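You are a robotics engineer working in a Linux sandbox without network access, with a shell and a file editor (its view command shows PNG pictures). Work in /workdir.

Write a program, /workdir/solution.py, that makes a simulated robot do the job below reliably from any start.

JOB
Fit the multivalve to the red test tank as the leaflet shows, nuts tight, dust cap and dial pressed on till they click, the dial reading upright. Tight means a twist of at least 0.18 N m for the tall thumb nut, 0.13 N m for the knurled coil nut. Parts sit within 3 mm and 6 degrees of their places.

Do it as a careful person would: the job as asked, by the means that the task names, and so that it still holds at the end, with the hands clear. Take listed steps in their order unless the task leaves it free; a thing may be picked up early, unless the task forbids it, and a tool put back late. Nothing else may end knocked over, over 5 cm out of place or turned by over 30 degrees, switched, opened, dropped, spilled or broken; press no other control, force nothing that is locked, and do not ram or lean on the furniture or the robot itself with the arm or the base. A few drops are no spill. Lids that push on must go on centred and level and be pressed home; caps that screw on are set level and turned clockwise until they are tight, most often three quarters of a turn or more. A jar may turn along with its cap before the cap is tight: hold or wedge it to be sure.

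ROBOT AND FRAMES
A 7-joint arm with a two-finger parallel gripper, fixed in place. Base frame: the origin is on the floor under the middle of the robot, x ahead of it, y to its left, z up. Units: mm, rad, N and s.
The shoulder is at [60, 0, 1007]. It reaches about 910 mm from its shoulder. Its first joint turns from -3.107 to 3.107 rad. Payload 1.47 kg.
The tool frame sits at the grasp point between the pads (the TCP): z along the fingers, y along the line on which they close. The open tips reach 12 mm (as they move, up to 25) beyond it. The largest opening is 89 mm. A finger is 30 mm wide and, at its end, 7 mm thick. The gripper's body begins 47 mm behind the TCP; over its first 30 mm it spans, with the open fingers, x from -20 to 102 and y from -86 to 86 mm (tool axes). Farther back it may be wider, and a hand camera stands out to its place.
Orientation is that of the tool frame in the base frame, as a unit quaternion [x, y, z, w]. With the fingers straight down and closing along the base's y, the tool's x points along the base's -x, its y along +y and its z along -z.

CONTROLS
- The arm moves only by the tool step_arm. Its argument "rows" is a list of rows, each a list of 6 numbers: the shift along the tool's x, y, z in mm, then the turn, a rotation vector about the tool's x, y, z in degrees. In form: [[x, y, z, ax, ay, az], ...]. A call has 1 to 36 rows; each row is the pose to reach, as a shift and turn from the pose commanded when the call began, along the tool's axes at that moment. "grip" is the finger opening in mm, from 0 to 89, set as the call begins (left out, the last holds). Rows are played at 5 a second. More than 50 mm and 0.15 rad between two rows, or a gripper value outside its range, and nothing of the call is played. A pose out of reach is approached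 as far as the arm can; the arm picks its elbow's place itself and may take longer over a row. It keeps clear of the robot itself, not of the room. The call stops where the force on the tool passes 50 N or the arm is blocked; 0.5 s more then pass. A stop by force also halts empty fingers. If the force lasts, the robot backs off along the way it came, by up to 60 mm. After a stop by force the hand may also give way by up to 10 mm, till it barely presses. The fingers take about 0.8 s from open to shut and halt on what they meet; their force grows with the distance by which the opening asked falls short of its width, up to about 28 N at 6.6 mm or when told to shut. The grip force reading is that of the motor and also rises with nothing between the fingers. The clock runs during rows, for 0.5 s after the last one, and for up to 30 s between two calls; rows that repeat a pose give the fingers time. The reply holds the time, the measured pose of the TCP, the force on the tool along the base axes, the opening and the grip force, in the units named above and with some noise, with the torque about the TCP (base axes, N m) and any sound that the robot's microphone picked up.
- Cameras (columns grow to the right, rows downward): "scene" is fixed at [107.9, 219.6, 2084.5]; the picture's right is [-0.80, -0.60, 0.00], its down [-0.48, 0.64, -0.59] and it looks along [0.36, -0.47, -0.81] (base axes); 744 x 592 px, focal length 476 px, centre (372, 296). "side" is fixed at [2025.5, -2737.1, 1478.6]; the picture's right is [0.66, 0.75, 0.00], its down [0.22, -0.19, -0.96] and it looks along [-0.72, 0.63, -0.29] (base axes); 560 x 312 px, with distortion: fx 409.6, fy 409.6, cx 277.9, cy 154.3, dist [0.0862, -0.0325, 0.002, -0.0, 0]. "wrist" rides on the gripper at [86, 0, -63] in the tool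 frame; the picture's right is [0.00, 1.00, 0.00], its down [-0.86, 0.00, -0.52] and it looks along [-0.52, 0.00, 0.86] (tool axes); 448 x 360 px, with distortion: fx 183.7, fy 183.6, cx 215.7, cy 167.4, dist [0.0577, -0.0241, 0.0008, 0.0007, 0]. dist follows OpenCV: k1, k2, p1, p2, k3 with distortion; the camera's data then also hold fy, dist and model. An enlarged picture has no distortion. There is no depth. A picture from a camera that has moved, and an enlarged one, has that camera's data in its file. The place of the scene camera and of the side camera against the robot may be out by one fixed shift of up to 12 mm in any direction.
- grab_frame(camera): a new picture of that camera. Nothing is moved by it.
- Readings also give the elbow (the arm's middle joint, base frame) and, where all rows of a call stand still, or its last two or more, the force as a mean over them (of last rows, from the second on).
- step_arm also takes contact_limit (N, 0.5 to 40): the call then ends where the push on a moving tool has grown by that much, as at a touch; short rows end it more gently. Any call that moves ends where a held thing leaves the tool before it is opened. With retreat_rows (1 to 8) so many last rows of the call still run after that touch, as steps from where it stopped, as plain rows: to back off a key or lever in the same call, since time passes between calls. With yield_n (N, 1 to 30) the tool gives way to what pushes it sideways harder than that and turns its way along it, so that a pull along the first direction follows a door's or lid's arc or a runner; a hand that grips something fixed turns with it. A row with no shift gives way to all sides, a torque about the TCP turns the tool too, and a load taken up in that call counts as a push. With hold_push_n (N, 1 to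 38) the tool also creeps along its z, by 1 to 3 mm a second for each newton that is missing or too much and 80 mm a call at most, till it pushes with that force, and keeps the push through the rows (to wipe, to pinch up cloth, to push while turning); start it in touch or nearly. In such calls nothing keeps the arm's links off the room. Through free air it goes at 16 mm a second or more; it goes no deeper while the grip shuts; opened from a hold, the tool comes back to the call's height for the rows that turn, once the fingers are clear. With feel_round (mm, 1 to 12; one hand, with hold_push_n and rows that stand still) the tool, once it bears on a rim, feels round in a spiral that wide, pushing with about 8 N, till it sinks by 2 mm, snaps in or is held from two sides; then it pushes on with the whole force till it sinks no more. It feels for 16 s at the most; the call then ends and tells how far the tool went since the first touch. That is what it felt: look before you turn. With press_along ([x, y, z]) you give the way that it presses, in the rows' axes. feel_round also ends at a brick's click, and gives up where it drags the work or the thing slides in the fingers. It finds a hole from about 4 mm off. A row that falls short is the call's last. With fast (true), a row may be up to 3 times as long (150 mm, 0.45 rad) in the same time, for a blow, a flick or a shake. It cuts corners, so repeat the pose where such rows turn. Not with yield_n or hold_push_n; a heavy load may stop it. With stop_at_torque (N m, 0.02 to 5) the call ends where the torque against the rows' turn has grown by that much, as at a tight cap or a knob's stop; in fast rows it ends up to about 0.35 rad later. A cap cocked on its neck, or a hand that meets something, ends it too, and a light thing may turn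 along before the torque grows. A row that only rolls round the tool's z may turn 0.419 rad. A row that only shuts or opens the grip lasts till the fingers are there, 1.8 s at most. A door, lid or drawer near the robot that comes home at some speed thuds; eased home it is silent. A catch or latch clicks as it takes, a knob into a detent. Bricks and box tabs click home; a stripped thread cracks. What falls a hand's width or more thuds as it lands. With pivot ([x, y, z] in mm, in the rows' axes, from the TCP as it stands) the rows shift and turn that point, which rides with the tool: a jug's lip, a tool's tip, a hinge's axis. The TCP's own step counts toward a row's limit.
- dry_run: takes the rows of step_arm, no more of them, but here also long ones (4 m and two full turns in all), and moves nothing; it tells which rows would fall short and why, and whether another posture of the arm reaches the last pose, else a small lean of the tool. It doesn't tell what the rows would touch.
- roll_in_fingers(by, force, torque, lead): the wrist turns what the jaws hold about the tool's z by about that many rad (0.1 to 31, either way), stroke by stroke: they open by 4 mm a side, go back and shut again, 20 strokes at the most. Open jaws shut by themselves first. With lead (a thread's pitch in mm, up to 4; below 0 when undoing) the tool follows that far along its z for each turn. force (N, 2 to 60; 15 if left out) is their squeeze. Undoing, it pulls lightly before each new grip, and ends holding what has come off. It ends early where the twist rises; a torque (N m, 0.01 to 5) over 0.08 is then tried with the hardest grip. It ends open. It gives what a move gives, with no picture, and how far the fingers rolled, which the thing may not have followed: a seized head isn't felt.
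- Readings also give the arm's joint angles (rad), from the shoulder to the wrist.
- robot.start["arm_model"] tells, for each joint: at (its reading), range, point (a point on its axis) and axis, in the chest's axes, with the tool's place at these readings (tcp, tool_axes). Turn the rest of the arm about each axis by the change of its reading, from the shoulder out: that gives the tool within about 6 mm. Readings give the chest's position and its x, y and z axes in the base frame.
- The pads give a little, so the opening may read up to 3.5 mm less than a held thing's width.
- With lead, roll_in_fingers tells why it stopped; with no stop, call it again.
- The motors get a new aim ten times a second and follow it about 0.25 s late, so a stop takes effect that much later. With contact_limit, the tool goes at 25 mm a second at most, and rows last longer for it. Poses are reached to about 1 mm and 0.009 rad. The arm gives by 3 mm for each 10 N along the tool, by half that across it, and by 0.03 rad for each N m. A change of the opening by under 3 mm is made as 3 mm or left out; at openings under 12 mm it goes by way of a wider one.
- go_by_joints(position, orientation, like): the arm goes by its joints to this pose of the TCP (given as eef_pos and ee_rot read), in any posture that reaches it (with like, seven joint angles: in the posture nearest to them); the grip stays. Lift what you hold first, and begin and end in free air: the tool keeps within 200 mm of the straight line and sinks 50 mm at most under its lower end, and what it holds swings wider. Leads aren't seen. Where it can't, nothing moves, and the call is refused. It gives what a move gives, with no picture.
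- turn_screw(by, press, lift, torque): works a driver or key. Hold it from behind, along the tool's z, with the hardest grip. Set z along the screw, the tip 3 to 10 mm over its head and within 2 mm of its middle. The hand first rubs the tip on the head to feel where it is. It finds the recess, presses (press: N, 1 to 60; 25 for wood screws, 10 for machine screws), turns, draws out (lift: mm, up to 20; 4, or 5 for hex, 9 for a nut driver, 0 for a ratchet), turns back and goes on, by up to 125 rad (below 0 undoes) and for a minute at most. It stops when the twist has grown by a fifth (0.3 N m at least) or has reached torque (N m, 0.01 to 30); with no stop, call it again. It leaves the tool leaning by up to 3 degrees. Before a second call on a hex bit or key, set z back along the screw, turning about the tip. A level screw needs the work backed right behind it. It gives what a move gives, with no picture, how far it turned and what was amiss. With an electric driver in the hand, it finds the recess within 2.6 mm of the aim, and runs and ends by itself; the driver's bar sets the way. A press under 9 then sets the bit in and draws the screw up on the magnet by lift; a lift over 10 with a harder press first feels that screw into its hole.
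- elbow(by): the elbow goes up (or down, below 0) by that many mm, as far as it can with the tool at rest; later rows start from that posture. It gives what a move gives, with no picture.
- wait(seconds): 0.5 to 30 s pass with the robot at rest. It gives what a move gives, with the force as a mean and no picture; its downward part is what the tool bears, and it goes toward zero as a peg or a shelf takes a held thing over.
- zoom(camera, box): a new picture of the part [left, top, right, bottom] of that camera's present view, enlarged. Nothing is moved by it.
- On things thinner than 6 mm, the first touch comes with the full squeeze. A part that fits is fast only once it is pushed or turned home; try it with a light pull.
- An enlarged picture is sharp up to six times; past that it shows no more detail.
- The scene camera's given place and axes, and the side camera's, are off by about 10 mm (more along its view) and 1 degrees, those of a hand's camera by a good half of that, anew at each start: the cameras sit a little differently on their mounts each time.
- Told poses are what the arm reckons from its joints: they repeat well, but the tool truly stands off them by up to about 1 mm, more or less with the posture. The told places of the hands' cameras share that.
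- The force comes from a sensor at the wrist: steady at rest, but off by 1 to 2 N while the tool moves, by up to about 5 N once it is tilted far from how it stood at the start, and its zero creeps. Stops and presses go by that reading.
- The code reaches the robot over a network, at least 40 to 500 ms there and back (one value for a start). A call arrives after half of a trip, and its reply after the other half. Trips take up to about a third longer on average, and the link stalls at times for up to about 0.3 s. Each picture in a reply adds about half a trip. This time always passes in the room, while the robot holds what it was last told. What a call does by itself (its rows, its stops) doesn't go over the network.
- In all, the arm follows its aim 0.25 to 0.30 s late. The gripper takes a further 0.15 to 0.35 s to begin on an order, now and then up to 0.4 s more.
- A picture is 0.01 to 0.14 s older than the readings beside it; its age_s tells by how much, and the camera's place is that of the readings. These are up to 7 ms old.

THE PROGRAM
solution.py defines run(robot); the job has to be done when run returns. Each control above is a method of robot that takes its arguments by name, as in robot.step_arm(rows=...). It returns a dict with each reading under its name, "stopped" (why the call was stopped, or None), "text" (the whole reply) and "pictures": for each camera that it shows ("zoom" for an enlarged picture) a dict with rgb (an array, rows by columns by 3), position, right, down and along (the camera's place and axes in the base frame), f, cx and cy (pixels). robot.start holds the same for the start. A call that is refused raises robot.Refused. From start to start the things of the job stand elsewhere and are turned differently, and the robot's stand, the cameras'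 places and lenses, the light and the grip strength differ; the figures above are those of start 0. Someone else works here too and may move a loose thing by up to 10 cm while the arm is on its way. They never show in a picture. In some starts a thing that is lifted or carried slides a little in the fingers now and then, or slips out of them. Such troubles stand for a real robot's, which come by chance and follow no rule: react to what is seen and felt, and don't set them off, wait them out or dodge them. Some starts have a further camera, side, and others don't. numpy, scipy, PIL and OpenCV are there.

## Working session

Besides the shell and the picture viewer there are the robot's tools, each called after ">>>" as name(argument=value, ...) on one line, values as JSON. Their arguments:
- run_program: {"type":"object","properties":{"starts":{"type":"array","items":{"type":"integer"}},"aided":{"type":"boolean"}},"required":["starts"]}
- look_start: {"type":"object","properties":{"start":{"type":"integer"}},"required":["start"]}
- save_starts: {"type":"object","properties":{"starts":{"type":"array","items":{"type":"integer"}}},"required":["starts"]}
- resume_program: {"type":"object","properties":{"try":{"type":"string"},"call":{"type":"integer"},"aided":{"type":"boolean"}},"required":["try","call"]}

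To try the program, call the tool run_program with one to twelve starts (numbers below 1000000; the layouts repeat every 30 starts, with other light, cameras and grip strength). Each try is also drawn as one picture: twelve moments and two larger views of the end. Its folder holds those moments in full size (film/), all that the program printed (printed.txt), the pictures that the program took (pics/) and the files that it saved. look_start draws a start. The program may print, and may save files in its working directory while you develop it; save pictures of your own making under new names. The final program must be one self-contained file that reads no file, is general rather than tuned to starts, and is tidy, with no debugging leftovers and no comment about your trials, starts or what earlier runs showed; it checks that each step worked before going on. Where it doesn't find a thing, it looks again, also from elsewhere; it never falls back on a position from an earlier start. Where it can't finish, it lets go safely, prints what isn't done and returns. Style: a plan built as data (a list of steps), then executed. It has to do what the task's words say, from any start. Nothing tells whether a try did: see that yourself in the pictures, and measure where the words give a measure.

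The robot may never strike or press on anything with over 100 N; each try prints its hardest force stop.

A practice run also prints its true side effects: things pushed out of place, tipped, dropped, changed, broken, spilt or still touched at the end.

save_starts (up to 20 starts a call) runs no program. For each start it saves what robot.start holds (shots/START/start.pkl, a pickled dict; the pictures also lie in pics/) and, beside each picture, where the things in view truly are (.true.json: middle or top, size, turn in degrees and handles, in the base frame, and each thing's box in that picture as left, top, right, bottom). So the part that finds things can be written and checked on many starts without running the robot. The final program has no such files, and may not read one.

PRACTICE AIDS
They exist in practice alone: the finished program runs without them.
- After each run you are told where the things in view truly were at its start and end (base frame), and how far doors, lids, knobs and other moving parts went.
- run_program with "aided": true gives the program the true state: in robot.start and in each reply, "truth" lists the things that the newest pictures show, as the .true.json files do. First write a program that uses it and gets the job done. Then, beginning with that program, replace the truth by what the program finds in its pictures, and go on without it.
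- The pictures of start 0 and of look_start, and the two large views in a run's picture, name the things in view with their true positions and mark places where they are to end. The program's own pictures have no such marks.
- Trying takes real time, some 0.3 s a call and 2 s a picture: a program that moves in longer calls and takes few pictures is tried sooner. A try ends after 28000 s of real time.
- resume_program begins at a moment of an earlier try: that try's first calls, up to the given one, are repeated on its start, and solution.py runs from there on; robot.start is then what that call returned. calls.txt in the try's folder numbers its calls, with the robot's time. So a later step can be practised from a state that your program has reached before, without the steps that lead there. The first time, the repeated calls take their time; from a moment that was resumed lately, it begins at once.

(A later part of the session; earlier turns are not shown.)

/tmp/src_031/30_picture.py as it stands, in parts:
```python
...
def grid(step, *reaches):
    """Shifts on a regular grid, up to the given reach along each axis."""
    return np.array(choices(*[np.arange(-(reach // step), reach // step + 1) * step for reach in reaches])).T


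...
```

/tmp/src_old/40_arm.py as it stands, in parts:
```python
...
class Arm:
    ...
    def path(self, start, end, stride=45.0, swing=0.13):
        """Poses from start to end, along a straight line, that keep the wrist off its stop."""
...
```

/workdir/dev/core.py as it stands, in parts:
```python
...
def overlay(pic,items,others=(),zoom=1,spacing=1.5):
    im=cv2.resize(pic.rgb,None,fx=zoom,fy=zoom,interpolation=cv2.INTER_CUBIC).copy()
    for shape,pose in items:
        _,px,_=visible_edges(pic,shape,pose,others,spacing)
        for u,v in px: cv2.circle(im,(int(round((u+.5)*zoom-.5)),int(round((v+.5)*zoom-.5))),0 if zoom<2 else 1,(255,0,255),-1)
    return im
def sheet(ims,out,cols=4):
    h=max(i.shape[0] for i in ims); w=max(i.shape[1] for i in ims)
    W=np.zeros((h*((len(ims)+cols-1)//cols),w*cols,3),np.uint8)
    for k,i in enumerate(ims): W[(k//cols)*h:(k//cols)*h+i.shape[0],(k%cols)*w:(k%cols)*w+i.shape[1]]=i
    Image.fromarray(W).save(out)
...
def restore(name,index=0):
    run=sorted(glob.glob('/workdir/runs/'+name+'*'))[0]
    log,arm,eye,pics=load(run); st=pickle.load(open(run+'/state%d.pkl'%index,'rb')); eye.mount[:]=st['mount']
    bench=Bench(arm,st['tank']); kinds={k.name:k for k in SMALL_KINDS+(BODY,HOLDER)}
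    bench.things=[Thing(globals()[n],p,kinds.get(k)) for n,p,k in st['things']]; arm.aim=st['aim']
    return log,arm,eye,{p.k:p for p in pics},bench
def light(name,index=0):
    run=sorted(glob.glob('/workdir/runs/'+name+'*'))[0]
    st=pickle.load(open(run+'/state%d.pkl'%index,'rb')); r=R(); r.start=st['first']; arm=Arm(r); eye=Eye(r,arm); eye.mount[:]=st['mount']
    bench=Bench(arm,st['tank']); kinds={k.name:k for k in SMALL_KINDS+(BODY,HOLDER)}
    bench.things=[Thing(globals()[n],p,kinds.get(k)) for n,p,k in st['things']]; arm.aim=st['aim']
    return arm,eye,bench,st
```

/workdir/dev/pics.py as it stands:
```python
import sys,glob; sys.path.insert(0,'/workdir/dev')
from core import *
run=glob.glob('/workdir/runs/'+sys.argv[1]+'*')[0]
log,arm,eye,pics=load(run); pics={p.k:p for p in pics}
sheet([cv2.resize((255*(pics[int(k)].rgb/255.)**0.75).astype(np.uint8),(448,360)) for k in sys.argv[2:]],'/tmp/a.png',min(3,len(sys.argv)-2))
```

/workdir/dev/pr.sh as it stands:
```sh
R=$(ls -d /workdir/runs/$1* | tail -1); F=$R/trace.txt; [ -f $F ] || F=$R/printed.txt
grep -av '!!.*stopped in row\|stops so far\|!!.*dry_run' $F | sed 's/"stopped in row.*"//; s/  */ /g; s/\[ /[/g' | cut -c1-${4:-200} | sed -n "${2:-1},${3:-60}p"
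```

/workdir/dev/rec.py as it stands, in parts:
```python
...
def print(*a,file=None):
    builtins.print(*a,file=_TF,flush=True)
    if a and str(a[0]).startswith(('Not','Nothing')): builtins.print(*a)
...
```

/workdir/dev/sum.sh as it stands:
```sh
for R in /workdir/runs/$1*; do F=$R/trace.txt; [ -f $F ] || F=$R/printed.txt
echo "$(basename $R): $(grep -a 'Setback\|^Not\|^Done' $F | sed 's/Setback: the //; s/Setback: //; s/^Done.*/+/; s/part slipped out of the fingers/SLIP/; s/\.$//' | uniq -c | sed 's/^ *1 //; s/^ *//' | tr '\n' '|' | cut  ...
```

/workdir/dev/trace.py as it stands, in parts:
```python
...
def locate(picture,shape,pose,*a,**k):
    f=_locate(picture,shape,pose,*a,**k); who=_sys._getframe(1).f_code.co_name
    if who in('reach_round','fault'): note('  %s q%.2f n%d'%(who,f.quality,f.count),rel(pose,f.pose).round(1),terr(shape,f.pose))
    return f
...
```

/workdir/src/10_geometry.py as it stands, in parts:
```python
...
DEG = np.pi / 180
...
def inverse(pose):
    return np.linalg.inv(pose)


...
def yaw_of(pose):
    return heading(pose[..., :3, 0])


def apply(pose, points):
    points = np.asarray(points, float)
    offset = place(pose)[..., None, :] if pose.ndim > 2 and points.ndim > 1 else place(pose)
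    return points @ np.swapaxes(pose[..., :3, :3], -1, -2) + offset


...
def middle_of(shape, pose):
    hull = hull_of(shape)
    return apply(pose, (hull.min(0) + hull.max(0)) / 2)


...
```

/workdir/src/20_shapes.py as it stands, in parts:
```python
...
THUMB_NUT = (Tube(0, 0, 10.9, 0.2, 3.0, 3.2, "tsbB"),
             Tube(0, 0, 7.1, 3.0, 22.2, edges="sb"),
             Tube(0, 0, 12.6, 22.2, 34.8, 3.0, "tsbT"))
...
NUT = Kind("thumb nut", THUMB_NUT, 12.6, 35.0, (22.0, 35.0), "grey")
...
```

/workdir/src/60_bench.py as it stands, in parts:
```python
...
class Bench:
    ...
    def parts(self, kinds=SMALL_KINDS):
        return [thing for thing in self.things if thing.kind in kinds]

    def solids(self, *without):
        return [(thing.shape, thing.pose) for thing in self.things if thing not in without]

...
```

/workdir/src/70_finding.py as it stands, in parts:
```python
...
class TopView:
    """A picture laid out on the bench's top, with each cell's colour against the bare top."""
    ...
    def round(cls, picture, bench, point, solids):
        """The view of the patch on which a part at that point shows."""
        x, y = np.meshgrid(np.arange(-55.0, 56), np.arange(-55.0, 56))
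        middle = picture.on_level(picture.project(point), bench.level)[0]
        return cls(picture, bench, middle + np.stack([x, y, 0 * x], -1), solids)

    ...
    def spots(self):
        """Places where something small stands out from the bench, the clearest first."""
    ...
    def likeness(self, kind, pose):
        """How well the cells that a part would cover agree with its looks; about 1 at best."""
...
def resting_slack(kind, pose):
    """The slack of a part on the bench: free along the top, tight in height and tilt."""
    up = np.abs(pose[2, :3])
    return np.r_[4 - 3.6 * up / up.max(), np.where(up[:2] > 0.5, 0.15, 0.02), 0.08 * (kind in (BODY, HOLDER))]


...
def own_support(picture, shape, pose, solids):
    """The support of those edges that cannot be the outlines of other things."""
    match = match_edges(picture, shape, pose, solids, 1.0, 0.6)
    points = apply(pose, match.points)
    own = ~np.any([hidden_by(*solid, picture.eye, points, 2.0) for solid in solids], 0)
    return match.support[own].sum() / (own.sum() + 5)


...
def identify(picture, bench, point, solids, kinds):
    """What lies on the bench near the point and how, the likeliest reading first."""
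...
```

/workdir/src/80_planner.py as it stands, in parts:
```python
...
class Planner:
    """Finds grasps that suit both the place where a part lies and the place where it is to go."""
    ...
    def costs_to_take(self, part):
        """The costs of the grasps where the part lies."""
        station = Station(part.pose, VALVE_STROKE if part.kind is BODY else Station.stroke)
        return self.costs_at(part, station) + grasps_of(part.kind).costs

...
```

>>> run_program(starts=[120,121,122,123,124,127,128,130,133,134,136,138], aided=true)

```text
start 120: the program ran to its end; ended at 1172 s after 477 calls; force stops 0; side effects: none; picture: runs/042_start120/film.png
truly, at the start (base frame, mm): seal ring middle [746.0, -152.0, 753.0], turned -45.0 degrees; multivalve middle [908.0, -88.0, 799.0], turned -45.0 degrees; valve coil middle [575.0, 217.0, 754.0], turned 79.0 degrees; tall thumb nut middle [773.0, -60.0, 753.0], turned 175.0 degrees; tall thumb nut middle [595.0, 118.0, 753.0], turned -162.0 degrees; dust cap middle [450.0, 61.0, 748.0], turned -84.0 degrees; level dial middle [644.0, 150.0, 748.0], turned 41.0 degrees; knurled coil nut middle [576.0, 6.0, 747.0], turned -159.0 degrees
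truly, at the end (base frame, mm): multivalve middle [732.0, 33.0, 810.0], turned -45.0 degrees; valve coil middle [757.0, 34.0, 841.0], turned -43.0 degrees; tall thumb nut middle [684.0, 79.0, 838.0], turned -171.0 degrees; tall thumb nut middle [778.0, -14.0, 838.0], turned 149.0 degrees; dust cap middle [725.0, 6.0, 840.0], turned -147.0 degrees; level dial middle [717.0, 47.0, 844.0], turned -44.0 degrees; knurled coil nut middle [756.0, 33.0, 862.0], turned 69.0 degrees; multivalve leaflet middle [964.0, 112.0, 873.0], turned -38.0 degrees

start 121: the program ran to its end; ended at 1132 s after 408 calls; force stops 0; side effects: none; picture: runs/042_start121/film.png
truly, at the start (base frame, mm): seal ring middle [677.0, -79.0, 753.0], turned -36.0 degrees; multivalve middle [837.0, -17.0, 799.0], turned -45.0 degrees; valve coil middle [570.0, 202.0, 754.0], turned -118.0 degrees; tall thumb nut middle [603.0, 264.0, 753.0], turned -180.0 degrees; tall thumb nut middle [571.0, -66.0, 753.0], turned 98.0 degrees; dust cap middle [785.0, -73.0, 748.0], turned 60.0 degrees; level dial middle [513.0, 48.0, 748.0], turned 108.0 degrees; knurled coil nut middle [760.0, -173.0, 747.0], turned 81.0 degrees
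truly, at the end (base frame, mm): multivalve middle [661.0, 103.0, 810.0], turned -45.0 degrees; valve coil middle [686.0, 105.0, 841.0], turned -45.0 degrees; tall thumb nut middle [707.0, 57.0, 838.0], turned -33.0 degrees; tall thumb nut middle [614.0, 150.0, 838.0], turned -157.0 degrees; dust cap middle [655.0, 77.0, 840.0], turned 72.0 degrees; level dial middle [646.0, 118.0, 844.0], turned -44.0 degrees; knurled coil nut middle [685.0, 103.0, 862.0], turned -78.0 degrees; multivalve leaflet middle [898.0, 255.0, 873.0], turned -41.0 degrees

start 122: the program ran to its end; ended at 1288 s after 464 calls; force stops 0; side effects: none; picture: runs/042_start122/film.png
truly, at the start (base frame, mm): seal ring middle [537.0, 475.0, 753.0], turned -2.0 degrees; multivalve middle [604.0, 630.0, 799.0], turned 0.0 degrees; valve coil middle [258.0, 538.0, 754.0], turned -51.0 degrees; tall thumb nut middle [331.0, 698.0, 753.0], turned -165.0 degrees; tall thumb nut middle [392.0, 439.0, 753.0], turned -111.0 degrees; dust cap middle [183.0, 448.0, 748.0], turned 125.0 degrees; level dial middle [452.0, 488.0, 748.0], turned -5.0 degrees; knurled coil nut middle [491.0, 564.0, 747.0], turned 66.0 degrees
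truly, at the end (base frame, mm): multivalve middle [394.0, 590.0, 810.0], turned 0.0 degrees; valve coil middle [411.0, 608.0, 841.0], turned -2.0 degrees; tall thumb nut middle [328.0, 590.0, 838.0], turned 22.0 degrees; tall thumb nut middle [460.0, 590.0, 838.0], turned 23.0 degrees; dust cap middle [408.0, 567.0, 840.0], turned 169.0 degrees; level dial middle [373.0, 590.0, 844.0], turned 1.0 degrees; knurled coil nut middle [411.0, 607.0, 862.0], turned -75.0 degrees; multivalve leaflet middle [353.0, 883.0, 873.0], turned -10.0 degrees

start 123: the program ran to its end; ended at 1069 s after 432 calls; force stops 0; side effects: none; picture: runs/042_start123/film.png
truly, at the start (base frame, mm): seal ring middle [675.0, -152.0, 753.0], turned -45.0 degrees; multivalve middle [837.0, -88.0, 799.0], turned -45.0 degrees; valve coil middle [670.0, 249.0, 754.0], turned 45.0 degrees; tall thumb nut middle [443.0, 142.0, 753.0], turned 20.0 degrees; tall thumb nut middle [452.0, 53.0, 753.0], turned -34.0 degrees; dust cap middle [605.0, 153.0, 748.0], turned 131.0 degrees; level dial middle [779.0, -173.0, 748.0], turned -137.0 degrees; knurled coil nut middle [516.0, 89.0, 747.0], turned 22.0 degrees
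truly, at the end (base frame, mm): multivalve middle [661.0, 32.0, 810.0], turned -45.0 degrees; valve coil middle [687.0, 34.0, 841.0], turned -45.0 degrees; tall thumb nut middle [707.0, -14.0, 838.0], turned -112.0 degrees; tall thumb nut middle [614.0, 79.0, 838.0], turned -105.0 degrees; dust cap middle [655.0, 6.0, 840.0], turned 131.0 degrees; level dial middle [646.0, 47.0, 844.0], turned -45.0 degrees; knurled coil nut middle [685.0, 32.0, 862.0], turned 174.0 degrees; multivalve leaflet middle [937.0, 162.0, 873.0], turned -39.0 degrees

start 124: the program ran to its end; ended at 1051 s after 410 calls; force stops 0; side effects: none; picture: runs/042_start124/film.png
truly, at the start (base frame, mm): seal ring middle [635.0, -46.0, 753.0], turned -46.0 degrees; multivalve middle [802.0, 19.0, 799.0], turned -45.0 degrees; valve coil middle [458.0, 159.0, 754.0], turned 13.0 degrees; tall thumb nut middle [527.0, 277.0, 753.0], turned 89.0 degrees; tall thumb nut middle [621.0, 342.0, 753.0], turned -141.0 degrees; dust cap middle [586.0, 308.0, 748.0], turned -178.0 degrees; level dial middle [707.0, 231.0, 748.0], turned -45.0 degrees; knurled coil nut middle [494.0, 227.0, 747.0], turned 142.0 degrees
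truly, at the end (base frame, mm): multivalve middle [625.0, 138.0, 810.0], turned -45.0 degrees; valve coil middle [650.0, 139.0, 841.0], turned -45.0 degrees; tall thumb nut middle [672.0, 92.0, 838.0], turned -66.0 degrees; tall thumb nut middle [578.0, 185.0, 838.0], turned 30.0 degrees; dust cap middle [619.0, 112.0, 840.0], turned -132.0 degrees; level dial middle [610.0, 153.0, 844.0], turned -44.0 degrees; knurled coil nut middle [649.0, 138.0, 862.0], turned -5.0 degrees; multivalve leaflet middle [869.0, 324.0, 873.0], turned -51.0 degrees

start 127: the program ran to its end; ended at 434 s after 193 calls; force stops 0; side effects: none; picture: runs/042_start127/film.png
truly, at the start (base frame, mm): seal ring middle [585.0, 370.0, 753.0], turned 0.0 degrees; multivalve middle [654.0, 530.0, 799.0], turned 0.0 degrees; valve coil middle [541.0, 538.0, 754.0], turned -171.0 degrees; tall thumb nut middle [447.0, 591.0, 753.0], turned -1.0 degrees; tall thumb nut middle [305.0, 419.0, 753.0], turned -22.0 degrees; dust cap middle [243.0, 356.0, 748.0], turned -147.0 degrees; level dial middle [300.0, 488.0, 748.0], turned 7.0 degrees; knurled coil nut middle [252.0, 458.0, 747.0], turned 91.0 degrees
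truly, at the end (base frame, mm): seal ring middle [440.0, 489.0, 812.0], turned 0.0 degrees; multivalve middle [444.0, 490.0, 810.0], turned 0.0 degrees; valve coil middle [583.0, 452.0, 754.0], turned -149.0 degrees; tall thumb nut middle [447.0, 591.0, 753.0], turned -1.0 degrees; tall thumb nut middle [305.0, 419.0, 753.0], turned -22.0 degrees; level dial middle [300.0, 488.0, 748.0], turned 7.0 degrees; knurled coil nut middle [252.0, 458.0, 747.0], turned 91.0 degrees; multivalve leaflet middle [547.0, 786.0, 873.0], turned 5.0 degrees
Not done: first thumb nut tight, second thumb nut tight, dust cap clicked on, dial clicked on upright, coil on its post, coil nut tight

start 128: the program ran to its end; ended at 662 s after 426 calls; force stops 1, the hardest at 50 N; side effects: none; picture: runs/042_start128/film.png
truly, at the start (base frame, mm): seal ring middle [746.0, -152.0, 753.0], turned -45.0 degrees; multivalve middle [908.0, -88.0, 799.0], turned -45.0 degrees; valve coil middle [592.0, 187.0, 754.0], turned 26.0 degrees; tall thumb nut middle [602.0, 103.0, 753.0], turned 138.0 degrees; tall thumb nut middle [679.0, -173.0, 753.0], turned 42.0 degrees; dust cap middle [586.0, -55.0, 748.0], turned 163.0 degrees; level dial middle [657.0, 234.0, 748.0], turned -78.0 degrees; knurled coil nut middle [811.0, -123.0, 747.0], turned -10.0 degrees
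truly, at the end (base frame, mm): seal ring middle [758.0, 17.0, 812.0], turned -132.0 degrees; multivalve middle [908.0, -88.0, 799.0], turned -45.0 degrees; valve coil middle [592.0, 187.0, 754.0], turned 26.0 degrees; tall thumb nut middle [602.0, 103.0, 753.0], turned 138.0 degrees; tall thumb nut middle [679.0, -173.0, 753.0], turned 42.0 degrees; dust cap middle [586.0, -55.0, 748.0], turned 163.0 degrees; level dial middle [657.0, 234.0, 748.0], turned -78.0 degrees; knurled coil nut middle [811.0, -123.0, 747.0], turned -10.0 degrees; multivalve leaflet middle [974.0, 236.0, 873.0], turned -62.0 degrees
Not done: seal ring round the collar, multivalve on the studs, first thumb nut tight, second thumb nut tight, dust cap clicked on, dial clicked on upright, coil on its post, coil nut tight

start 130: the program ran to its end; ended at 1115 s after 599 calls; force stops 0; side effects: none; picture: runs/042_start130/film.png
truly, at the start (base frame, mm): seal ring middle [425.0, 162.0, 753.0], turned -44.0 degrees; multivalve middle [590.0, 231.0, 799.0], turned -45.0 degrees; valve coil middle [228.0, 362.0, 754.0], turned -168.0 degrees; tall thumb nut middle [250.0, 435.0, 753.0], turned 175.0 degrees; tall thumb nut middle [549.0, 410.0, 753.0], turned -56.0 degrees; dust cap middle [369.0, 213.0, 748.0], turned -80.0 degrees; level dial middle [172.0, 420.0, 748.0], turned 39.0 degrees; knurled coil nut middle [349.0, 481.0, 747.0], turned 105.0 degrees; multivalve leaflet middle [623.0, 543.0, 873.0], turned -41.0 degrees
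truly, at the end (base frame, mm): seal ring middle [410.0, 353.0, 812.0], turned -26.0 degrees; multivalve middle [413.0, 350.0, 810.0], turned -45.0 degrees; valve coil middle [228.0, 362.0, 754.0], turned -168.0 degrees; tall thumb nut middle [325.0, 401.0, 752.0], turned 127.0 degrees; tall thumb nut middle [366.0, 397.0, 838.0], turned -97.0 degrees; dust cap middle [369.0, 213.0, 748.0], turned -80.0 degrees; level dial middle [172.0, 420.0, 748.0], turned 39.0 degrees; knurled coil nut middle [349.0, 481.0, 747.0], turned 105.0 degrees; multivalve leaflet middle [623.0, 543.0, 873.0], turned -41.0 degrees
Not done: second thumb nut tight, dust cap clicked on, dial clicked on upright, coil on its post, coil nut tight

start 133: the program ran to its end; ended at 1064 s after 380 calls; force stops 0; side effects: none; picture: runs/042_start133/film.png
truly, at the start (base frame, mm): seal ring middle [640.0, -46.0, 753.0], turned -45.0 degrees; multivalve middle [802.0, 18.0, 799.0], turned -45.0 degrees; valve coil middle [553.0, 218.0, 754.0], turned 55.0 degrees; tall thumb nut middle [418.0, 196.0, 753.0], turned 112.0 degrees; tall thumb nut middle [641.0, 278.0, 753.0], turned -116.0 degrees; dust cap middle [526.0, 336.0, 748.0], turned -143.0 degrees; level dial middle [476.0, 151.0, 748.0], turned 30.0 degrees; knurled coil nut middle [526.0, 17.0, 747.0], turned 109.0 degrees
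truly, at the end (base frame, mm): multivalve middle [626.0, 138.0, 810.0], turned -45.0 degrees; valve coil middle [651.0, 139.0, 841.0], turned -43.0 degrees; tall thumb nut middle [672.0, 92.0, 838.0], turned -99.0 degrees; tall thumb nut middle [578.0, 185.0, 838.0], turned -112.0 degrees; dust cap middle [619.0, 112.0, 840.0], turned -95.0 degrees; level dial middle [611.0, 153.0, 844.0], turned -45.0 degrees; knurled coil nut middle [650.0, 138.0, 862.0], turned -42.0 degrees; multivalve leaflet middle [811.0, 356.0, 873.0], turned -39.0 degrees

start 134: the program ran to its end; ended at 1283 s after 572 calls; force stops 0; side effects: none; picture: runs/042_start134/film.png
truly, at the start (base frame, mm): seal ring middle [370.0, 265.0, 753.0], turned -90.0 degrees; multivalve middle [530.0, 196.0, 799.0], turned -90.0 degrees; valve coil middle [444.0, 546.0, 754.0], turned -167.0 degrees; tall thumb nut middle [538.0, 549.0, 753.0], turned 148.0 degrees; tall thumb nut middle [361.0, 404.0, 753.0], turned -97.0 degrees; dust cap middle [541.0, 298.0, 748.0], turned 85.0 degrees; level dial middle [632.0, 360.0, 748.0], turned -173.0 degrees; knurled coil nut middle [402.0, 643.0, 747.0], turned -4.0 degrees
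truly, at the end (base frame, mm): seal ring middle [491.0, 410.0, 813.0], turned -91.0 degrees; multivalve middle [491.0, 406.0, 810.0], turned -90.0 degrees; valve coil middle [444.0, 546.0, 754.0], turned -167.0 degrees; tall thumb nut middle [354.0, 300.0, 752.0], turned -149.0 degrees; tall thumb nut middle [490.0, 472.0, 838.0], turned 13.0 degrees; dust cap middle [541.0, 298.0, 748.0], turned 85.0 degrees; level dial middle [632.0, 360.0, 748.0], turned -173.0 degrees; knurled coil nut middle [402.0, 643.0, 747.0], turned -4.0 degrees; multivalve leaflet middle [788.0, 393.0, 873.0], turned -89.0 degrees
Not done: second thumb nut tight, dust cap clicked on, dial clicked on upright, coil on its post, coil nut tight

start 136: the program ran to its end; ended at 1412 s after 531 calls; force stops 0; side effects: none; picture: runs/042_start136/film.png
truly, at the start (base frame, mm): seal ring middle [640.0, -117.0, 753.0], turned -45.0 degrees; multivalve middle [802.0, -52.0, 799.0], turned -45.0 degrees; valve coil middle [548.0, -41.0, 754.0], turned -3.0 degrees; tall thumb nut middle [569.0, 230.0, 753.0], turned -90.0 degrees; tall thumb nut middle [482.0, 29.0, 753.0], turned 121.0 degrees; dust cap middle [466.0, -30.0, 748.0], turned 23.0 degrees; level dial middle [430.0, 126.0, 748.0], turned 36.0 degrees; knurled coil nut middle [394.0, 55.0, 747.0], turned -137.0 degrees
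truly, at the end (base frame, mm): seal ring middle [622.0, 71.0, 812.0], turned -41.0 degrees; multivalve middle [625.0, 68.0, 810.0], turned -45.0 degrees; valve coil middle [651.0, 69.0, 841.0], turned -44.0 degrees; tall thumb nut middle [672.0, 21.0, 838.0], turned -61.0 degrees; tall thumb nut middle [578.0, 115.0, 838.0], turned -90.0 degrees; dust cap middle [619.0, 42.0, 840.0], turned -23.0 degrees; level dial middle [610.0, 83.0, 844.0], turned -43.0 degrees; knurled coil nut middle [649.0, 68.0, 862.0], turned 53.0 degrees; multivalve leaflet middle [867.0, 138.0, 873.0], turned -46.0 degrees

start 138: the program ran to its end; ended at 1419 s after 711 calls; force stops 0; side effects: mv nut on the floor; picture: runs/042_start138/film.png
truly, at the start (base frame, mm): seal ring middle [712.0, -255.0, 753.0], turned -48.0 degrees; multivalve middle [873.0, -194.0, 799.0], turned -45.0 degrees; valve coil middle [516.0, -41.0, 754.0], turned -120.0 degrees; tall thumb nut middle [718.0, 102.0, 753.0], turned -50.0 degrees; tall thumb nut middle [622.0, -249.0, 753.0], turned -161.0 degrees; dust cap middle [476.0, 27.0, 748.0], turned 87.0 degrees; level dial middle [577.0, 91.0, 748.0], turned 10.0 degrees; knurled coil nut middle [797.0, 27.0, 747.0], turned 48.0 degrees
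truly, at the end (base frame, mm): seal ring middle [693.0, -71.0, 813.0], turned -46.0 degrees; multivalve middle [695.0, -73.0, 810.0], turned -45.0 degrees; valve coil middle [516.0, -41.0, 754.0], turned -120.0 degrees; tall thumb nut middle [649.0, -27.0, 838.0], turned -34.0 degrees; tall thumb nut middle [-105.0, -756.0, 17.0], turned -18.0 degrees; dust cap middle [476.0, 27.0, 748.0], turned 87.0 degrees; level dial middle [577.0, 91.0, 748.0], turned 10.0 degrees; knurled coil nut middle [797.0, 27.0, 747.0], turned 48.0 degrees; multivalve leaflet middle [926.0, 127.0, 873.0], turned -53.0 degrees
Not done: second thumb nut tight, dust cap clicked on, dial clicked on upright, coil on its post, coil nut tight
```

```bash
cd /workdir; sh dev/sum.sh 042 | cut -c1-330; sh dev/pr.sh 042_start127 1 400 170 | grep -av "visit\|lower\|trim" | head -42
```

```text
042_start120: +|2 SLIP|4 +|SLIP|3 +| [477 t1172] end real 1508
042_start121: 8 +| [408 t1132] end real 1424
042_start122: 8 +| [464 t1288] end real 1606
042_start123: 2 +|thumb nut is no longer where it was seen|6 +| [432 t1069] end real 1459
042_start124: 2 +|thumb nut is no longer where it was seen|6 +| [410 t1051] end real 1406
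042_start127: there is no way to take the thumb nut|2 +|12 there is no way to take the thumb nut|Not done: first thumb nut tight, second thumb nut tight, dust cap clicked on, dial clicked on upright, coil on its post, coil nut tight| [193 t434] end real 813
042_start128: arm did not get through: stopped in row 3: the force on the tool passed its limit at 50 N (the readings are from after the stop); the commanded pose is now the measured one|11 there is no way to take the seal ring|Not done: seal ring round the collar, multivalve on the studs, first thumb nut tight, second thumb nut
042_start130: 2 +|SLIP|+|2 SLIP|2 there is no way to take the thumb nut|thumb nut was not found|Not done: second thumb nut tight, dust cap clicked on, dial clicked on upright, coil on its post, coil nut tight| [599 t1115] end real 1758
042_start133: 8 +| [380 t1063] end real 1373
042_start134: thumb nut is no longer where it was seen|3 +|SLIP|thumb nut is no longer where it was seen|SLIP|thumb nut is no longer where it was seen|2 SLIP|4 there is no way to carry the thumb nut|2 SLIP|Not done: second thumb nut tight, dust cap clicked on, dial clicked on upright, coil on its post, coil nut tight| [572 t1282
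042_start136: 2 +|thumb nut is no longer where it was seen|+|SLIP|there is no way to carry the thumb nut|thumb nut is no longer where it was seen|SLIP|3 +|SLIP|2 +| [531 t1412] end real 1690
042_start138: 2 +|2 SLIP|+|thumb nut was not found|Not done: second thumb nut tight, dust cap clicked on, dial clicked on upright, coil on its post, coil nut tight| [711 t1419] end real 2211
[1 t3] call go_by_joints {} [106.9 477.7 1107.6] [-0.6 0.9 0.2]
[19 t36] see [-137, -2] [('dial', 1, 2.1), ('thumb nut', -1, 0.82)]
[20 t36] see [101, 47] [('coil', 1, 2.08), ('coil', 0, 0.96)]
[21 t36] see [-184, -31] [('coil nut', 1, 1.95), ('thumb nut', -1, 1.08)]
[22 t36] see [128, -116] [('seal ring', 1, 1.76), ('seal ring', 1, 1.18)]
[22 t36] see [147, -120] [('ring stand', 1, 1.66)]
[23 t36] see [11, 102] [('thumb nut', 0, 1.85), ('thumb nut', 1, 1.29)]
[24 t36] see [-143, -65] [('thumb nut', 0, 1.75), ('thumb nut', -1, 0.93)]
[26 t36] ===== seal ring round the collar real 165
[31 t69] see [-197, -134] [('dust cap', 1, 2.24), ('dust cap', -1, 2.0)]
[37 t79] see [8, 102] [('thumb nut', 0, 1.34), ('thumb nut', 1, 0.86)]
Setback: there is no way to take the thumb nut.
[46 t103] see [103, 49] [('coil', 1, 2.04), ('coil', 0, 1.02)]
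[49 t118] see [102, 47] [('coil', 1, 1.98), ('coil', 0, 1.66)]
[49 t118] take coil [101, 48] lean 7 w32 -> ([141, -37], 1)
[54 t131] reach_round q0.80 n224 [0.6 0.3 0.1 -0.2 0. -0. ] TRUE-EST [0.2 -0. 0.2] tilt 0/0 yaw 1
[58 t139] took 32.0
[61 t143] in hand [-0.36 0.09 -0.38] [-0.17 -0.05 -0.02] q0.86 TRUE-EST [1.1 -0.1 0. ] tilt 0/0 yaw 1
[65 t152] let go [142, -39]
[71 t166] see [147, -120] [('seal ring', 1, 1.8), ('seal ring', 1, 1.44)]
[72 t166] see [142, -39] [('coil', 1, 2.22), ('coil', 0, 1.49)]
[72 t166] take seal ring [145, -120] lean 0 w12 -> goal
[77 t179] reach_round q0.63 n270 [-1.4 0.6 0.2 0.4 0.3 0. ] TRUE-EST [0.1 -0.6 -0.9] tilt 0/1
[81 t188] took 10.1
[84 t193] in hand [-0.16 -1.68 -0.15] [0.06 -0.43 0.08] q0.66 TRUE-EST [0.9 0.9 0.2] tilt 0/1
[84 t193] base q0.82 n102 [-0.28 0.07 0.39 0.01 -0.02 -0.03]
[89 t203] let go [0, 0]
[90 t203] base q0.89 n143 [0. -0.28 0.56 0.04 0.08 -0.06]
[90 t203] fault q0.80 n255 [0.9 -0.9 0.8 -0.1 -0.2 -0. ] TRUE-EST [-0.6 -0.1 -1.9] tilt 0/0
Done: seal ring round the collar.
[90 t203] ===== multivalve on the studs real 502
[95 t211] take multivalve [216, 40] lean 30 w79 -> goal
[100 t228] reach_round q0.81 n453 [-0.9 -0.1 -0.1 0.2 -0. 0.2] 
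[104 t241] took 79.2
[107 t247] in hand [-0.5 -0.42 -0.34] [0.1 -0.27 0.2 ] q0.77 
[107 t247] base q0.86 n24 [-0.12 -0.28 -0.01 -0. 0. 0.02]
[114 t271] call step_arm {'hold_push_n': 6, 'feel_round': 3} stopped in row 3: it sank and bears again, or is held from t [445.3 491.7 833.9] [-1.62 0.72 -1.01]
[115 t272] call step_arm {'hold_push_n': 1} [445.3 491.7 833.9] [-2.34 0.31 -5.23]
[117 t277] let go [4, 0]
[118 t277] base q0.00 n0 [-0.7 -0.06 0.01 0. -0. 0. ]
[118 t277] fault q0.79 n447 [-0.7 0.2 -0.3 0.7 0.2 -0.2] 
Done: multivalve on the studs.
```

```bash
cd /workdir && grep -a "take thumb nut \[[0-9]*, 10" runs/03*_start{7,37,67}/trace.txt | cut -c1-140; cat > /tmp/t.py <<'E'
import sys; sys.path.insert(0,'/workdir/dev')
from core import *
for name,idx in (('042_start127',0),('042_start127',1),('039_start67',0),('035_start7',0)):
    try: arm,eye,bench,st=light(name,idx)
    except Exception as e: continue
    pl=Planner(arm,bench); T=inverse(bench.tank)
    print(name,'leaflet',(T@bench.things[2].pose)[:3,3].round(1),yaw_of(T@bench.things[2].pose)/DEG,'shoulder',apply(T,arm.shoulder).round())
    for p in bench.parts([NUT]):
        if apply(T,p.middle)[1]<80: continue
        c=pl.costs_to_take(p); print(apply(T,p.middle).round(1),(T@p.pose)[:3,2].round(2),c.min(), np.isfinite(c).sum())
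    for o in st['first'].get('truth',[]):
        if 'thumb' in o['name']: print('  true',apply(T,np.array(o['centre'])).round(1),o['yaw'])
E
python3 /tmp/t.py; python3 dev/pics.py 042_start127 23 36 37
```

```text
runs/034_start7/trace.txt:[37 t65] take thumb nut [7, 101] lean 0 w35 -> ([-236, 83], 0)
runs/034_start7/trace.txt:[48 t89] take thumb nut [8, 101] lean 0 w35 -> ([-236, 83], 0)
runs/034_start7/trace.txt:[61 t109] take thumb nut [7, 101] lean 0 w35 -> ([-236, 83], 0)
runs/034_start7/trace.txt:[74 t132] take thumb nut [8, 101] lean 0 w35 -> ([-236, 83], 0)
runs/034_start7/trace.txt:[85 t155] take thumb nut [8, 101] lean 0 w35 -> ([-236, 83], 0)
runs/034_start7/trace.txt:[103 t188] take thumb nut [8, 102] lean 1 w35 -> ([-236, 71], 0)
runs/034_start7/trace.txt:[114 t209] take thumb nut [7, 101] lean 0 w35 -> ([-236, 83], 0)
runs/034_start7/trace.txt:[125 t229] take thumb nut [8, 101] lean 0 w35 -> ([-236, 83], 0)
runs/034_start7/trace.txt:[136 t249] take thumb nut [8, 101] lean 0 w35 -> ([-236, 83], 0)
runs/034_start7/trace.txt:[147 t270] take thumb nut [8, 101] lean 0 w35 -> ([-236, 83], 0)
runs/034_start7/trace.txt:[158 t290] take thumb nut [8, 101] lean 0 w35 -> ([-236, 83], 0)
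runs/035_start7/trace.txt:[44 t80] take thumb nut [8, 101] lean 1 w35 -> ([-198, 44], 0)
runs/034_start37/trace.txt:[44 t85] take thumb nut [7, 101] lean 0 w35 -> ([-236, 71], 0)
runs/034_start37/trace.txt:[63 t118] take thumb nut [7, 101] lean 0 w35 -> ([-236, 71], 0)
runs/034_start37/trace.txt:[75 t141] take thumb nut [7, 101] lean 0 w35 -> ([-236, 83], 0)
runs/034_start37/trace.txt:[92 t174] take thumb nut [7, 101] lean 0 w35 -> ([-236, 71], 0)
runs/034_start37/trace.txt:[103 t195] take thumb nut [7, 101] lean 0 w35 -> ([-236, 71], 0)
runs/034_start37/trace.txt:[114 t215] take thumb nut [7, 101] lean 0 w35 -> ([-236, 71], 0)
runs/034_start37/trace.txt:[125 t236] take thumb nut [7, 101] lean 0 w35 -> ([-236, 83], 0)
runs/034_start37/trace.txt:[136 t257] take thumb nut [7, 101] lean 0 w35 -> ([-236, 83], 0)
runs/034_start37/trace.txt:[147 t277] take thumb nut [7, 101] lean 0 w35 -> ([-236, 83], 0)
runs/035_start37/trace.txt:[39 t73] take thumb nut [7, 101] lean 0 w35 -> ([-198, 32], 0)
runs/039_start67/trace.txt:[47 t91] take thumb nut [7, 101] lean 1 w35 -> ([-198, 44], 0)
042_start127 leaflet [110. 204. -70.] 4.400000000000001 shoulder [-381. -490.  197.]
[  8.3 102.1 -57.5] [-1.    0.   -0.01] 4.356040821458591 6
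  true [  6.4 100.8 -57.1] -1.0
  true [-135.7  -71.1  -57.1] -22.0
042_start127 leaflet [110. 204. -70.] 4.400000000000001 shoulder [-381. -490.  197.]
[  9.7  85.1 -57.3] [-0.04 -1.    0.01] inf 0
  true [  6.4 100.8 -57.1] -1.0
  true [-135.7  -71.1  -57.1] -22.0
039_start67 leaflet [110.  202.5 -70. ] 4.4 shoulder [-374. -495.  197.]
[ -2.8  96.3 -57.4] [ 0.03 -1.   -0.  ] inf 0
  true [  5.  100.7 -56.6] -1.0
  true [-134.7  -73.1  -56.6] -22.0
035_start7 leaflet [110. 201. -70.] 4.4 shoulder [-379. -491.  197.]
[  7.5 102.  -57.4] [-1. -0. -0.] 4.406643046607926 6
  true [  6.1 102.  -56.8] -1.0
  true [-135.3  -70.6  -56.8] -22.0
```

View /tmp/a.png

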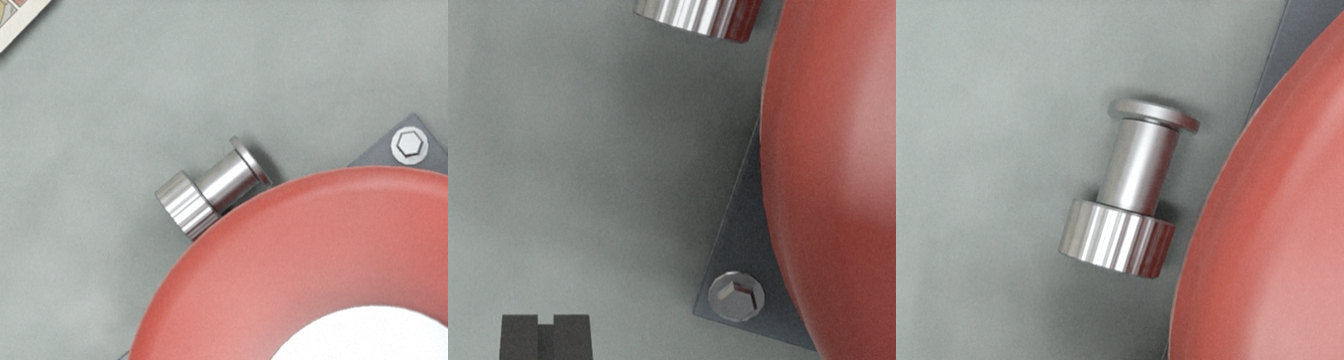

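```bash
cd /workdir && cat > /tmp/t.py <<'E'
import sys; sys.path.insert(0,'/workdir/dev')
from core import *
log,arm,eye,pics,bench=restore('042_start127',0); T=inverse(bench.tank)
part=[p for p in bench.parts([NUT]) if apply(T,p.middle)[1]>80][0]; bench.things.remove(part)
pic=pics[37]; point=part.middle
view=TopView.round(pic,bench,point,bench.solids())
print([apply(T,s).round() for s in view.spots()],apply(T,view.points[55,55]).round())
S=identify(pic,bench,point,bench.solids(),[NUT])
for s in S: print(apply(T,middle_of(s.kind.shape,s.pose)).round(),(T@s.pose)[:3,2].round(2),s.score)
f=locate(pic,THUMB_NUT,part.pose,grid(0.75,3.75,3.75,0),resting_slack(NUT,part.pose),bench.solids()); print(f.quality,f.count,view.likeness(NUT,f.pose),own_support(pic,THUMB_NUT,f.pose,bench.solids()))
odd=cv2.resize((np.dstack([view.odd,view.odd,view.free])*255).astype(np.uint8),(360,360))
sheet([overlay(pic,[(THUMB_NUT,S[0].pose)],bench.solids()),overlay(pic,[(THUMB_NUT,f.pose)],bench.solids()),odd],'/tmp/a.png',3)
E
python3 /tmp/t.py
```

```text
[array([ -1.,  99., -70.])] [  9. 102. -70.]
[ 10.  85. -57.] [-0.04 -1.    0.01] 1.336203637418678
[ 15.  97. -53.] [-0.  0.  1.] 0.8551790363751365
[ 16.  87. -53.] [-0.   -0.01 -1.  ] 0.7163615758686205
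0.690922270442468 279 0.5794045797110823 0.6787581459628471
```

View /tmp/a.png

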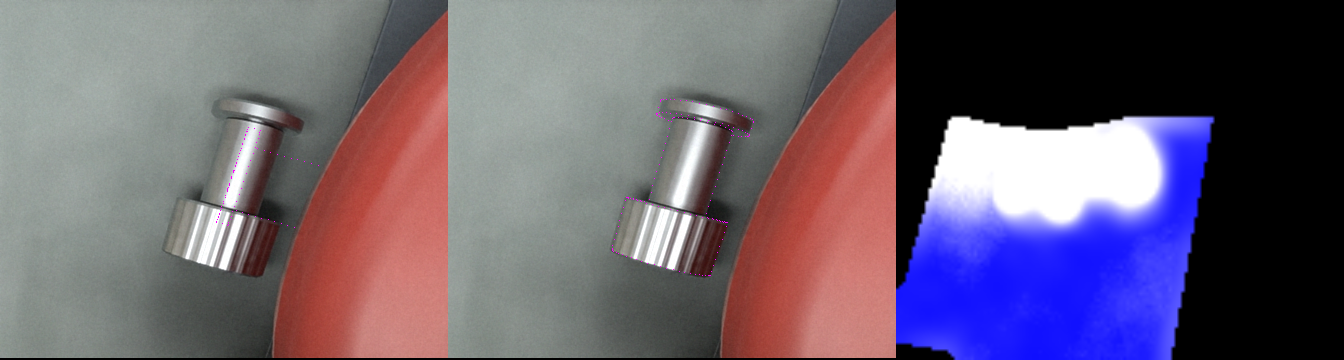

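```bash
cd /workdir && sh dev/pr.sh 042_start128 1 400 210 | grep -av "visit" | sed -n 7,26p; grep -a "!!" runs/042_start128/trace.txt | head -3 | cut -c1-200; echo; sh dev/pr.sh 042_start134 1 900 190 | grep -av "visit\|lower\|trim\|base q" | awk '/second thumb/{f=1} f' | head -64
```

```text
[23 t30] see [146, -120] [('ring stand', 1, 1.55)]
[24 t30] see [-33, -166] [('dust cap', 1, 1.98), ('dust cap', -1, 1.73)]
[25 t30] see [113, -180] [('thumb nut', 0, 1.76), ('thumb nut', -1, 0.61)]
[25 t30] ===== seal ring round the collar real 158
[31 t62] see [172, -53] [('coil nut', 1, 1.86), ('thumb nut', 1, 0.89)]
[32 t62] see [146, -120] [('seal ring', 1, 1.83), ('seal ring', 1, 1.24)]
[32 t62] take seal ring [145, -120] lean 0 w12 -> goal
[37 t72] reach_round q0.66 n274 [-1.1 -0.2 0.2 0.5 0.4 0. ] TRUE-EST [-0.5 0.6 0.6] tilt 0/1
[39 t75] lower True left [-0.18 -0.64 3.15] dF [0. 0.4 0.6]
[41 t78] took 10.5
[44 t83] in hand [0.21 -1.04 0.2 ] [-0.35 0.42 0.07] q0.68 TRUE-EST [-0.2 0.5 -1.6] tilt 1/0
[44 t83] base q0.85 n102 [-0.37 -0.28 0.27 0.02 0. -0.02]
Setback: the arm did not get through: stopped in row 3: the force on the tool passed its limit at 50 N (the readings are from after the stop); the commanded pose is now the measured one.
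[123 t198] see [-23, 94] [('dial', -1, 1.12), ('coil nut', 0, 0.23)]
[136 t216] fallen seal ring ['0.67/957', '0.67/958', '0.27/976'] (array([34., 9., 2.]), 17, 'TRUE-EST [-1.6 0.2 1.3] tilt 17/17') 38 s
Setback: there is no way to take the seal ring.
[170 t269] fallen seal ring ['0.61/956', '0.27/729'] (array([34., 8., 2.]), 17, 'TRUE-EST [-1.6 0.4 1.8] tilt 17/17') 17 s
Setback: there is no way to take the seal ring.
[201 t316] fallen seal ring ['0.62/959', '0.31/855'] (array([34., 8., 2.]), 17, 'TRUE-EST [-1.4 0.3 2. ] tilt 17/17') 14 s
Setback: there is no way to take the seal ring.
   !! 46 step_arm ['stopped in row 3: the force on the tool passed its limit at 50 N (the readings are from after the stop); the commanded pose is now the measured one']

[178 t466] ===== second thumb nut tight real 732
[184 t472] see [-114, 95] [('thumb nut', 0, 1.72), ('dial', 0, 1.03)]
[184 t472] take thumb nut [-114, 95] lean 15 w35 -> ([-147, -140], 0)
[189 t486] reach_round q0.61 n258 [0. 1.3 -0.1 1.6 -0.2 -0. ] TRUE-EST [0.6 -1.3 -0.9] tilt 84/90
[193 t494] took 36.0
Setback: the part slipped out of the fingers.
[202 t504] see [-151, 39] [('thumb nut', 0, 1.6), ('thumb nut', -1, 1.12)]
[207 t512] see [-152, 39] [('thumb nut', 0, 1.56), ('thumb nut', -1, 1.07)]
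[207 t512] take thumb nut [-153, 41] lean 15 w35 -> ([-22, -145], 0)
[212 t522] reach_round q0.63 n255 [0. -0.8 -1.2 0.4 -0.2 -0. ] TRUE-EST [-0.2 -2.7 -1.1] tilt 84/90
[216 t530] took 35.2
[219 t536] in hand [-1.11 -1.03 -1.51] [-0.33 15. 0.13] q0.77 TRUE-EST [0.4 0.6 2.1] tilt 88/90
[223 t544] let go [-39, -145]
[223 t544] take thumb nut [-39, -145] lean 38 w25 -> ([-39, -145], 1)
[228 t552] reach_round q0.25 n204 [-1. 4.1 3.9 1.2 0.1 -0. ] TRUE-EST [-3.2 -3.4 0. ] tilt 90/90
Setback: the thumb nut is no longer where it was seen.
[236 t561] see [-39, -145] [('thumb nut', 0, 1.83), ('dial', 0, 1.19)]
[236 t561] take thumb nut [-40, -152] lean 38 w25 -> ([-39, -145], 1)
[241 t574] reach_round q0.72 n204 [0. -0.1 -2.4 -0.2 -0.2 -0. ] TRUE-EST [0.1 1.3 -0. ] tilt 90/90
[245 t582] took 24.8
Setback: the part slipped out of the fingers.
[254 t596] see [-39, -156] [('thumb nut', 0, 1.6), ('thumb nut', -1, 1.28)]
[259 t601] see [-38, -156] [('thumb nut', 0, 1.57), ('coil nut', 0, 1.13)]
[259 t601] take thumb nut [-43, -158] lean 0 w25 -> ([-24, -136], 0)
[264 t614] reach_round q0.44 n282 [-0. -2.1 -1.4 -0.2 -0.5 -0. ] TRUE-EST [0.3 -1.4 -1.1] tilt 84/90
Setback: the thumb nut is no longer where it was seen.
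[270 t622] see [-43, -158] [('thumb nut', 0, 1.76), ('coil nut', 0, 1.02)]
[270 t622] take thumb nut [-39, -159] lean 7 w25 -> ([-24, -136], 0)
[275 t631] reach_round q0.47 n292 [0. 1. 1.8 -1.4 0.1 0. ] TRUE-EST [-1.7 -1.9 -0.9] tilt 84/90
[279 t639] took 24.8
Setback: the part slipped out of the fingers.
[288 t650] see [-31, -160] [('thumb nut', 0, 1.41), ('thumb nut', 1, 1.37)]
[292 t655] see [-29, -159] [('thumb nut', 0, 1.63), ('coil nut', 0, 1.09)]
[292 t655] take thumb nut [-30, -157] lean 0 w25 -> ([-12, -136], 0)
[297 t666] reach_round q0.51 n287 [-0. 4.6 -0.3 0.7 -0.6 -0. ] TRUE-EST [-0. -0.9 -1.4] tilt 84/89
[301 t673] took 24.8
[304 t677] in hand [-0.38 -0.04 -0.44] [0. 3.68 0.03] q0.68 TRUE-EST [-0.6 0.4 1.6] tilt 86/86
[308 t684] let go [-27, -144]
[308 t684] take thumb nut [-27, -144] lean 38 w25 -> ([-15, -145], 1)
[313 t689] reach_round q0.73 n203 [-0. 0.7 -2. 0.3 -0.3 0. ] TRUE-EST [-1. 0.6 -0.1] tilt 90/90
[317 t696] took 24.8
[321 t705] in hand [-0.18 -1.66 -0.2 ] [0. 0. -0.] q0.77 TRUE-EST [2.1 0.9 0.1] tilt 1/0
[325 t712] let go [-15, -145]
[325 t712] take thumb nut [-15, -145] lean 0 w25 -> goal
[330 t722] reach_round q0.65 n281 [0.3 -1.4 0. 0.3 -0.1 -0. ] TRUE-EST [0.5 -0.9 -0.9] tilt 0/0
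[334 t730] took 25.6
Setback: the part slipped out of the fingers.
[343 t742] see [98, -26] [('thumb nut', -1, 1.27), ('coil nut', 1, 0.64)]
[364 t770] see [-146, -176] [('dust cap', 0, 1.66), ('dust cap', -1, 1.0)]
[398 t830] fallen thumb nut ['0.15/827', '0.19/837', '0.13/743', '0.15/704', '0.13/690', '0.16/786', '0.36/549', '0.16/848', '0.28/506', '0.26/507'] None 109 s
[402 t865] see [127, -17] [('coil nut', 1, 1.18), ('thumb nut', 0, 1.18)]
[410 t884] call go_by_joints {} [281.3 426.2 1106.6] [0.3 -0.6 0.1]
[414 t890] see [104, -19] [('thumb nut', -1, 1.83), ('thumb nut', 0, 1.56)]
[419 t898] see [112, 52] [('dust cap', 1, 2.06), ('dust cap', -1, 1.83)]
[420 t898] see [96, -29] [('thumb nut', -1, 1.61), ('thumb nut', 1, 1.28)]
[420 t898] take thumb nut [94, -31] lean 1 w25 -> ([153, -49], 1)
[426 t921] reach_round q0.69 n273 [-0.9 -0.2 -0. 0.4 0.1 0. ] TRUE-EST [-1.6 -0.4 -1. ] tilt 180/179
[430 t929] took 24.8
Setback: there is no way to carry the thumb nut.
[431 t930] no travel step_arm 
[431 t930] no travel step_arm 
[431 t930] no travel step_arm 
[431 t930] no travel step_arm 
[431 t930] no travel step_arm 
```

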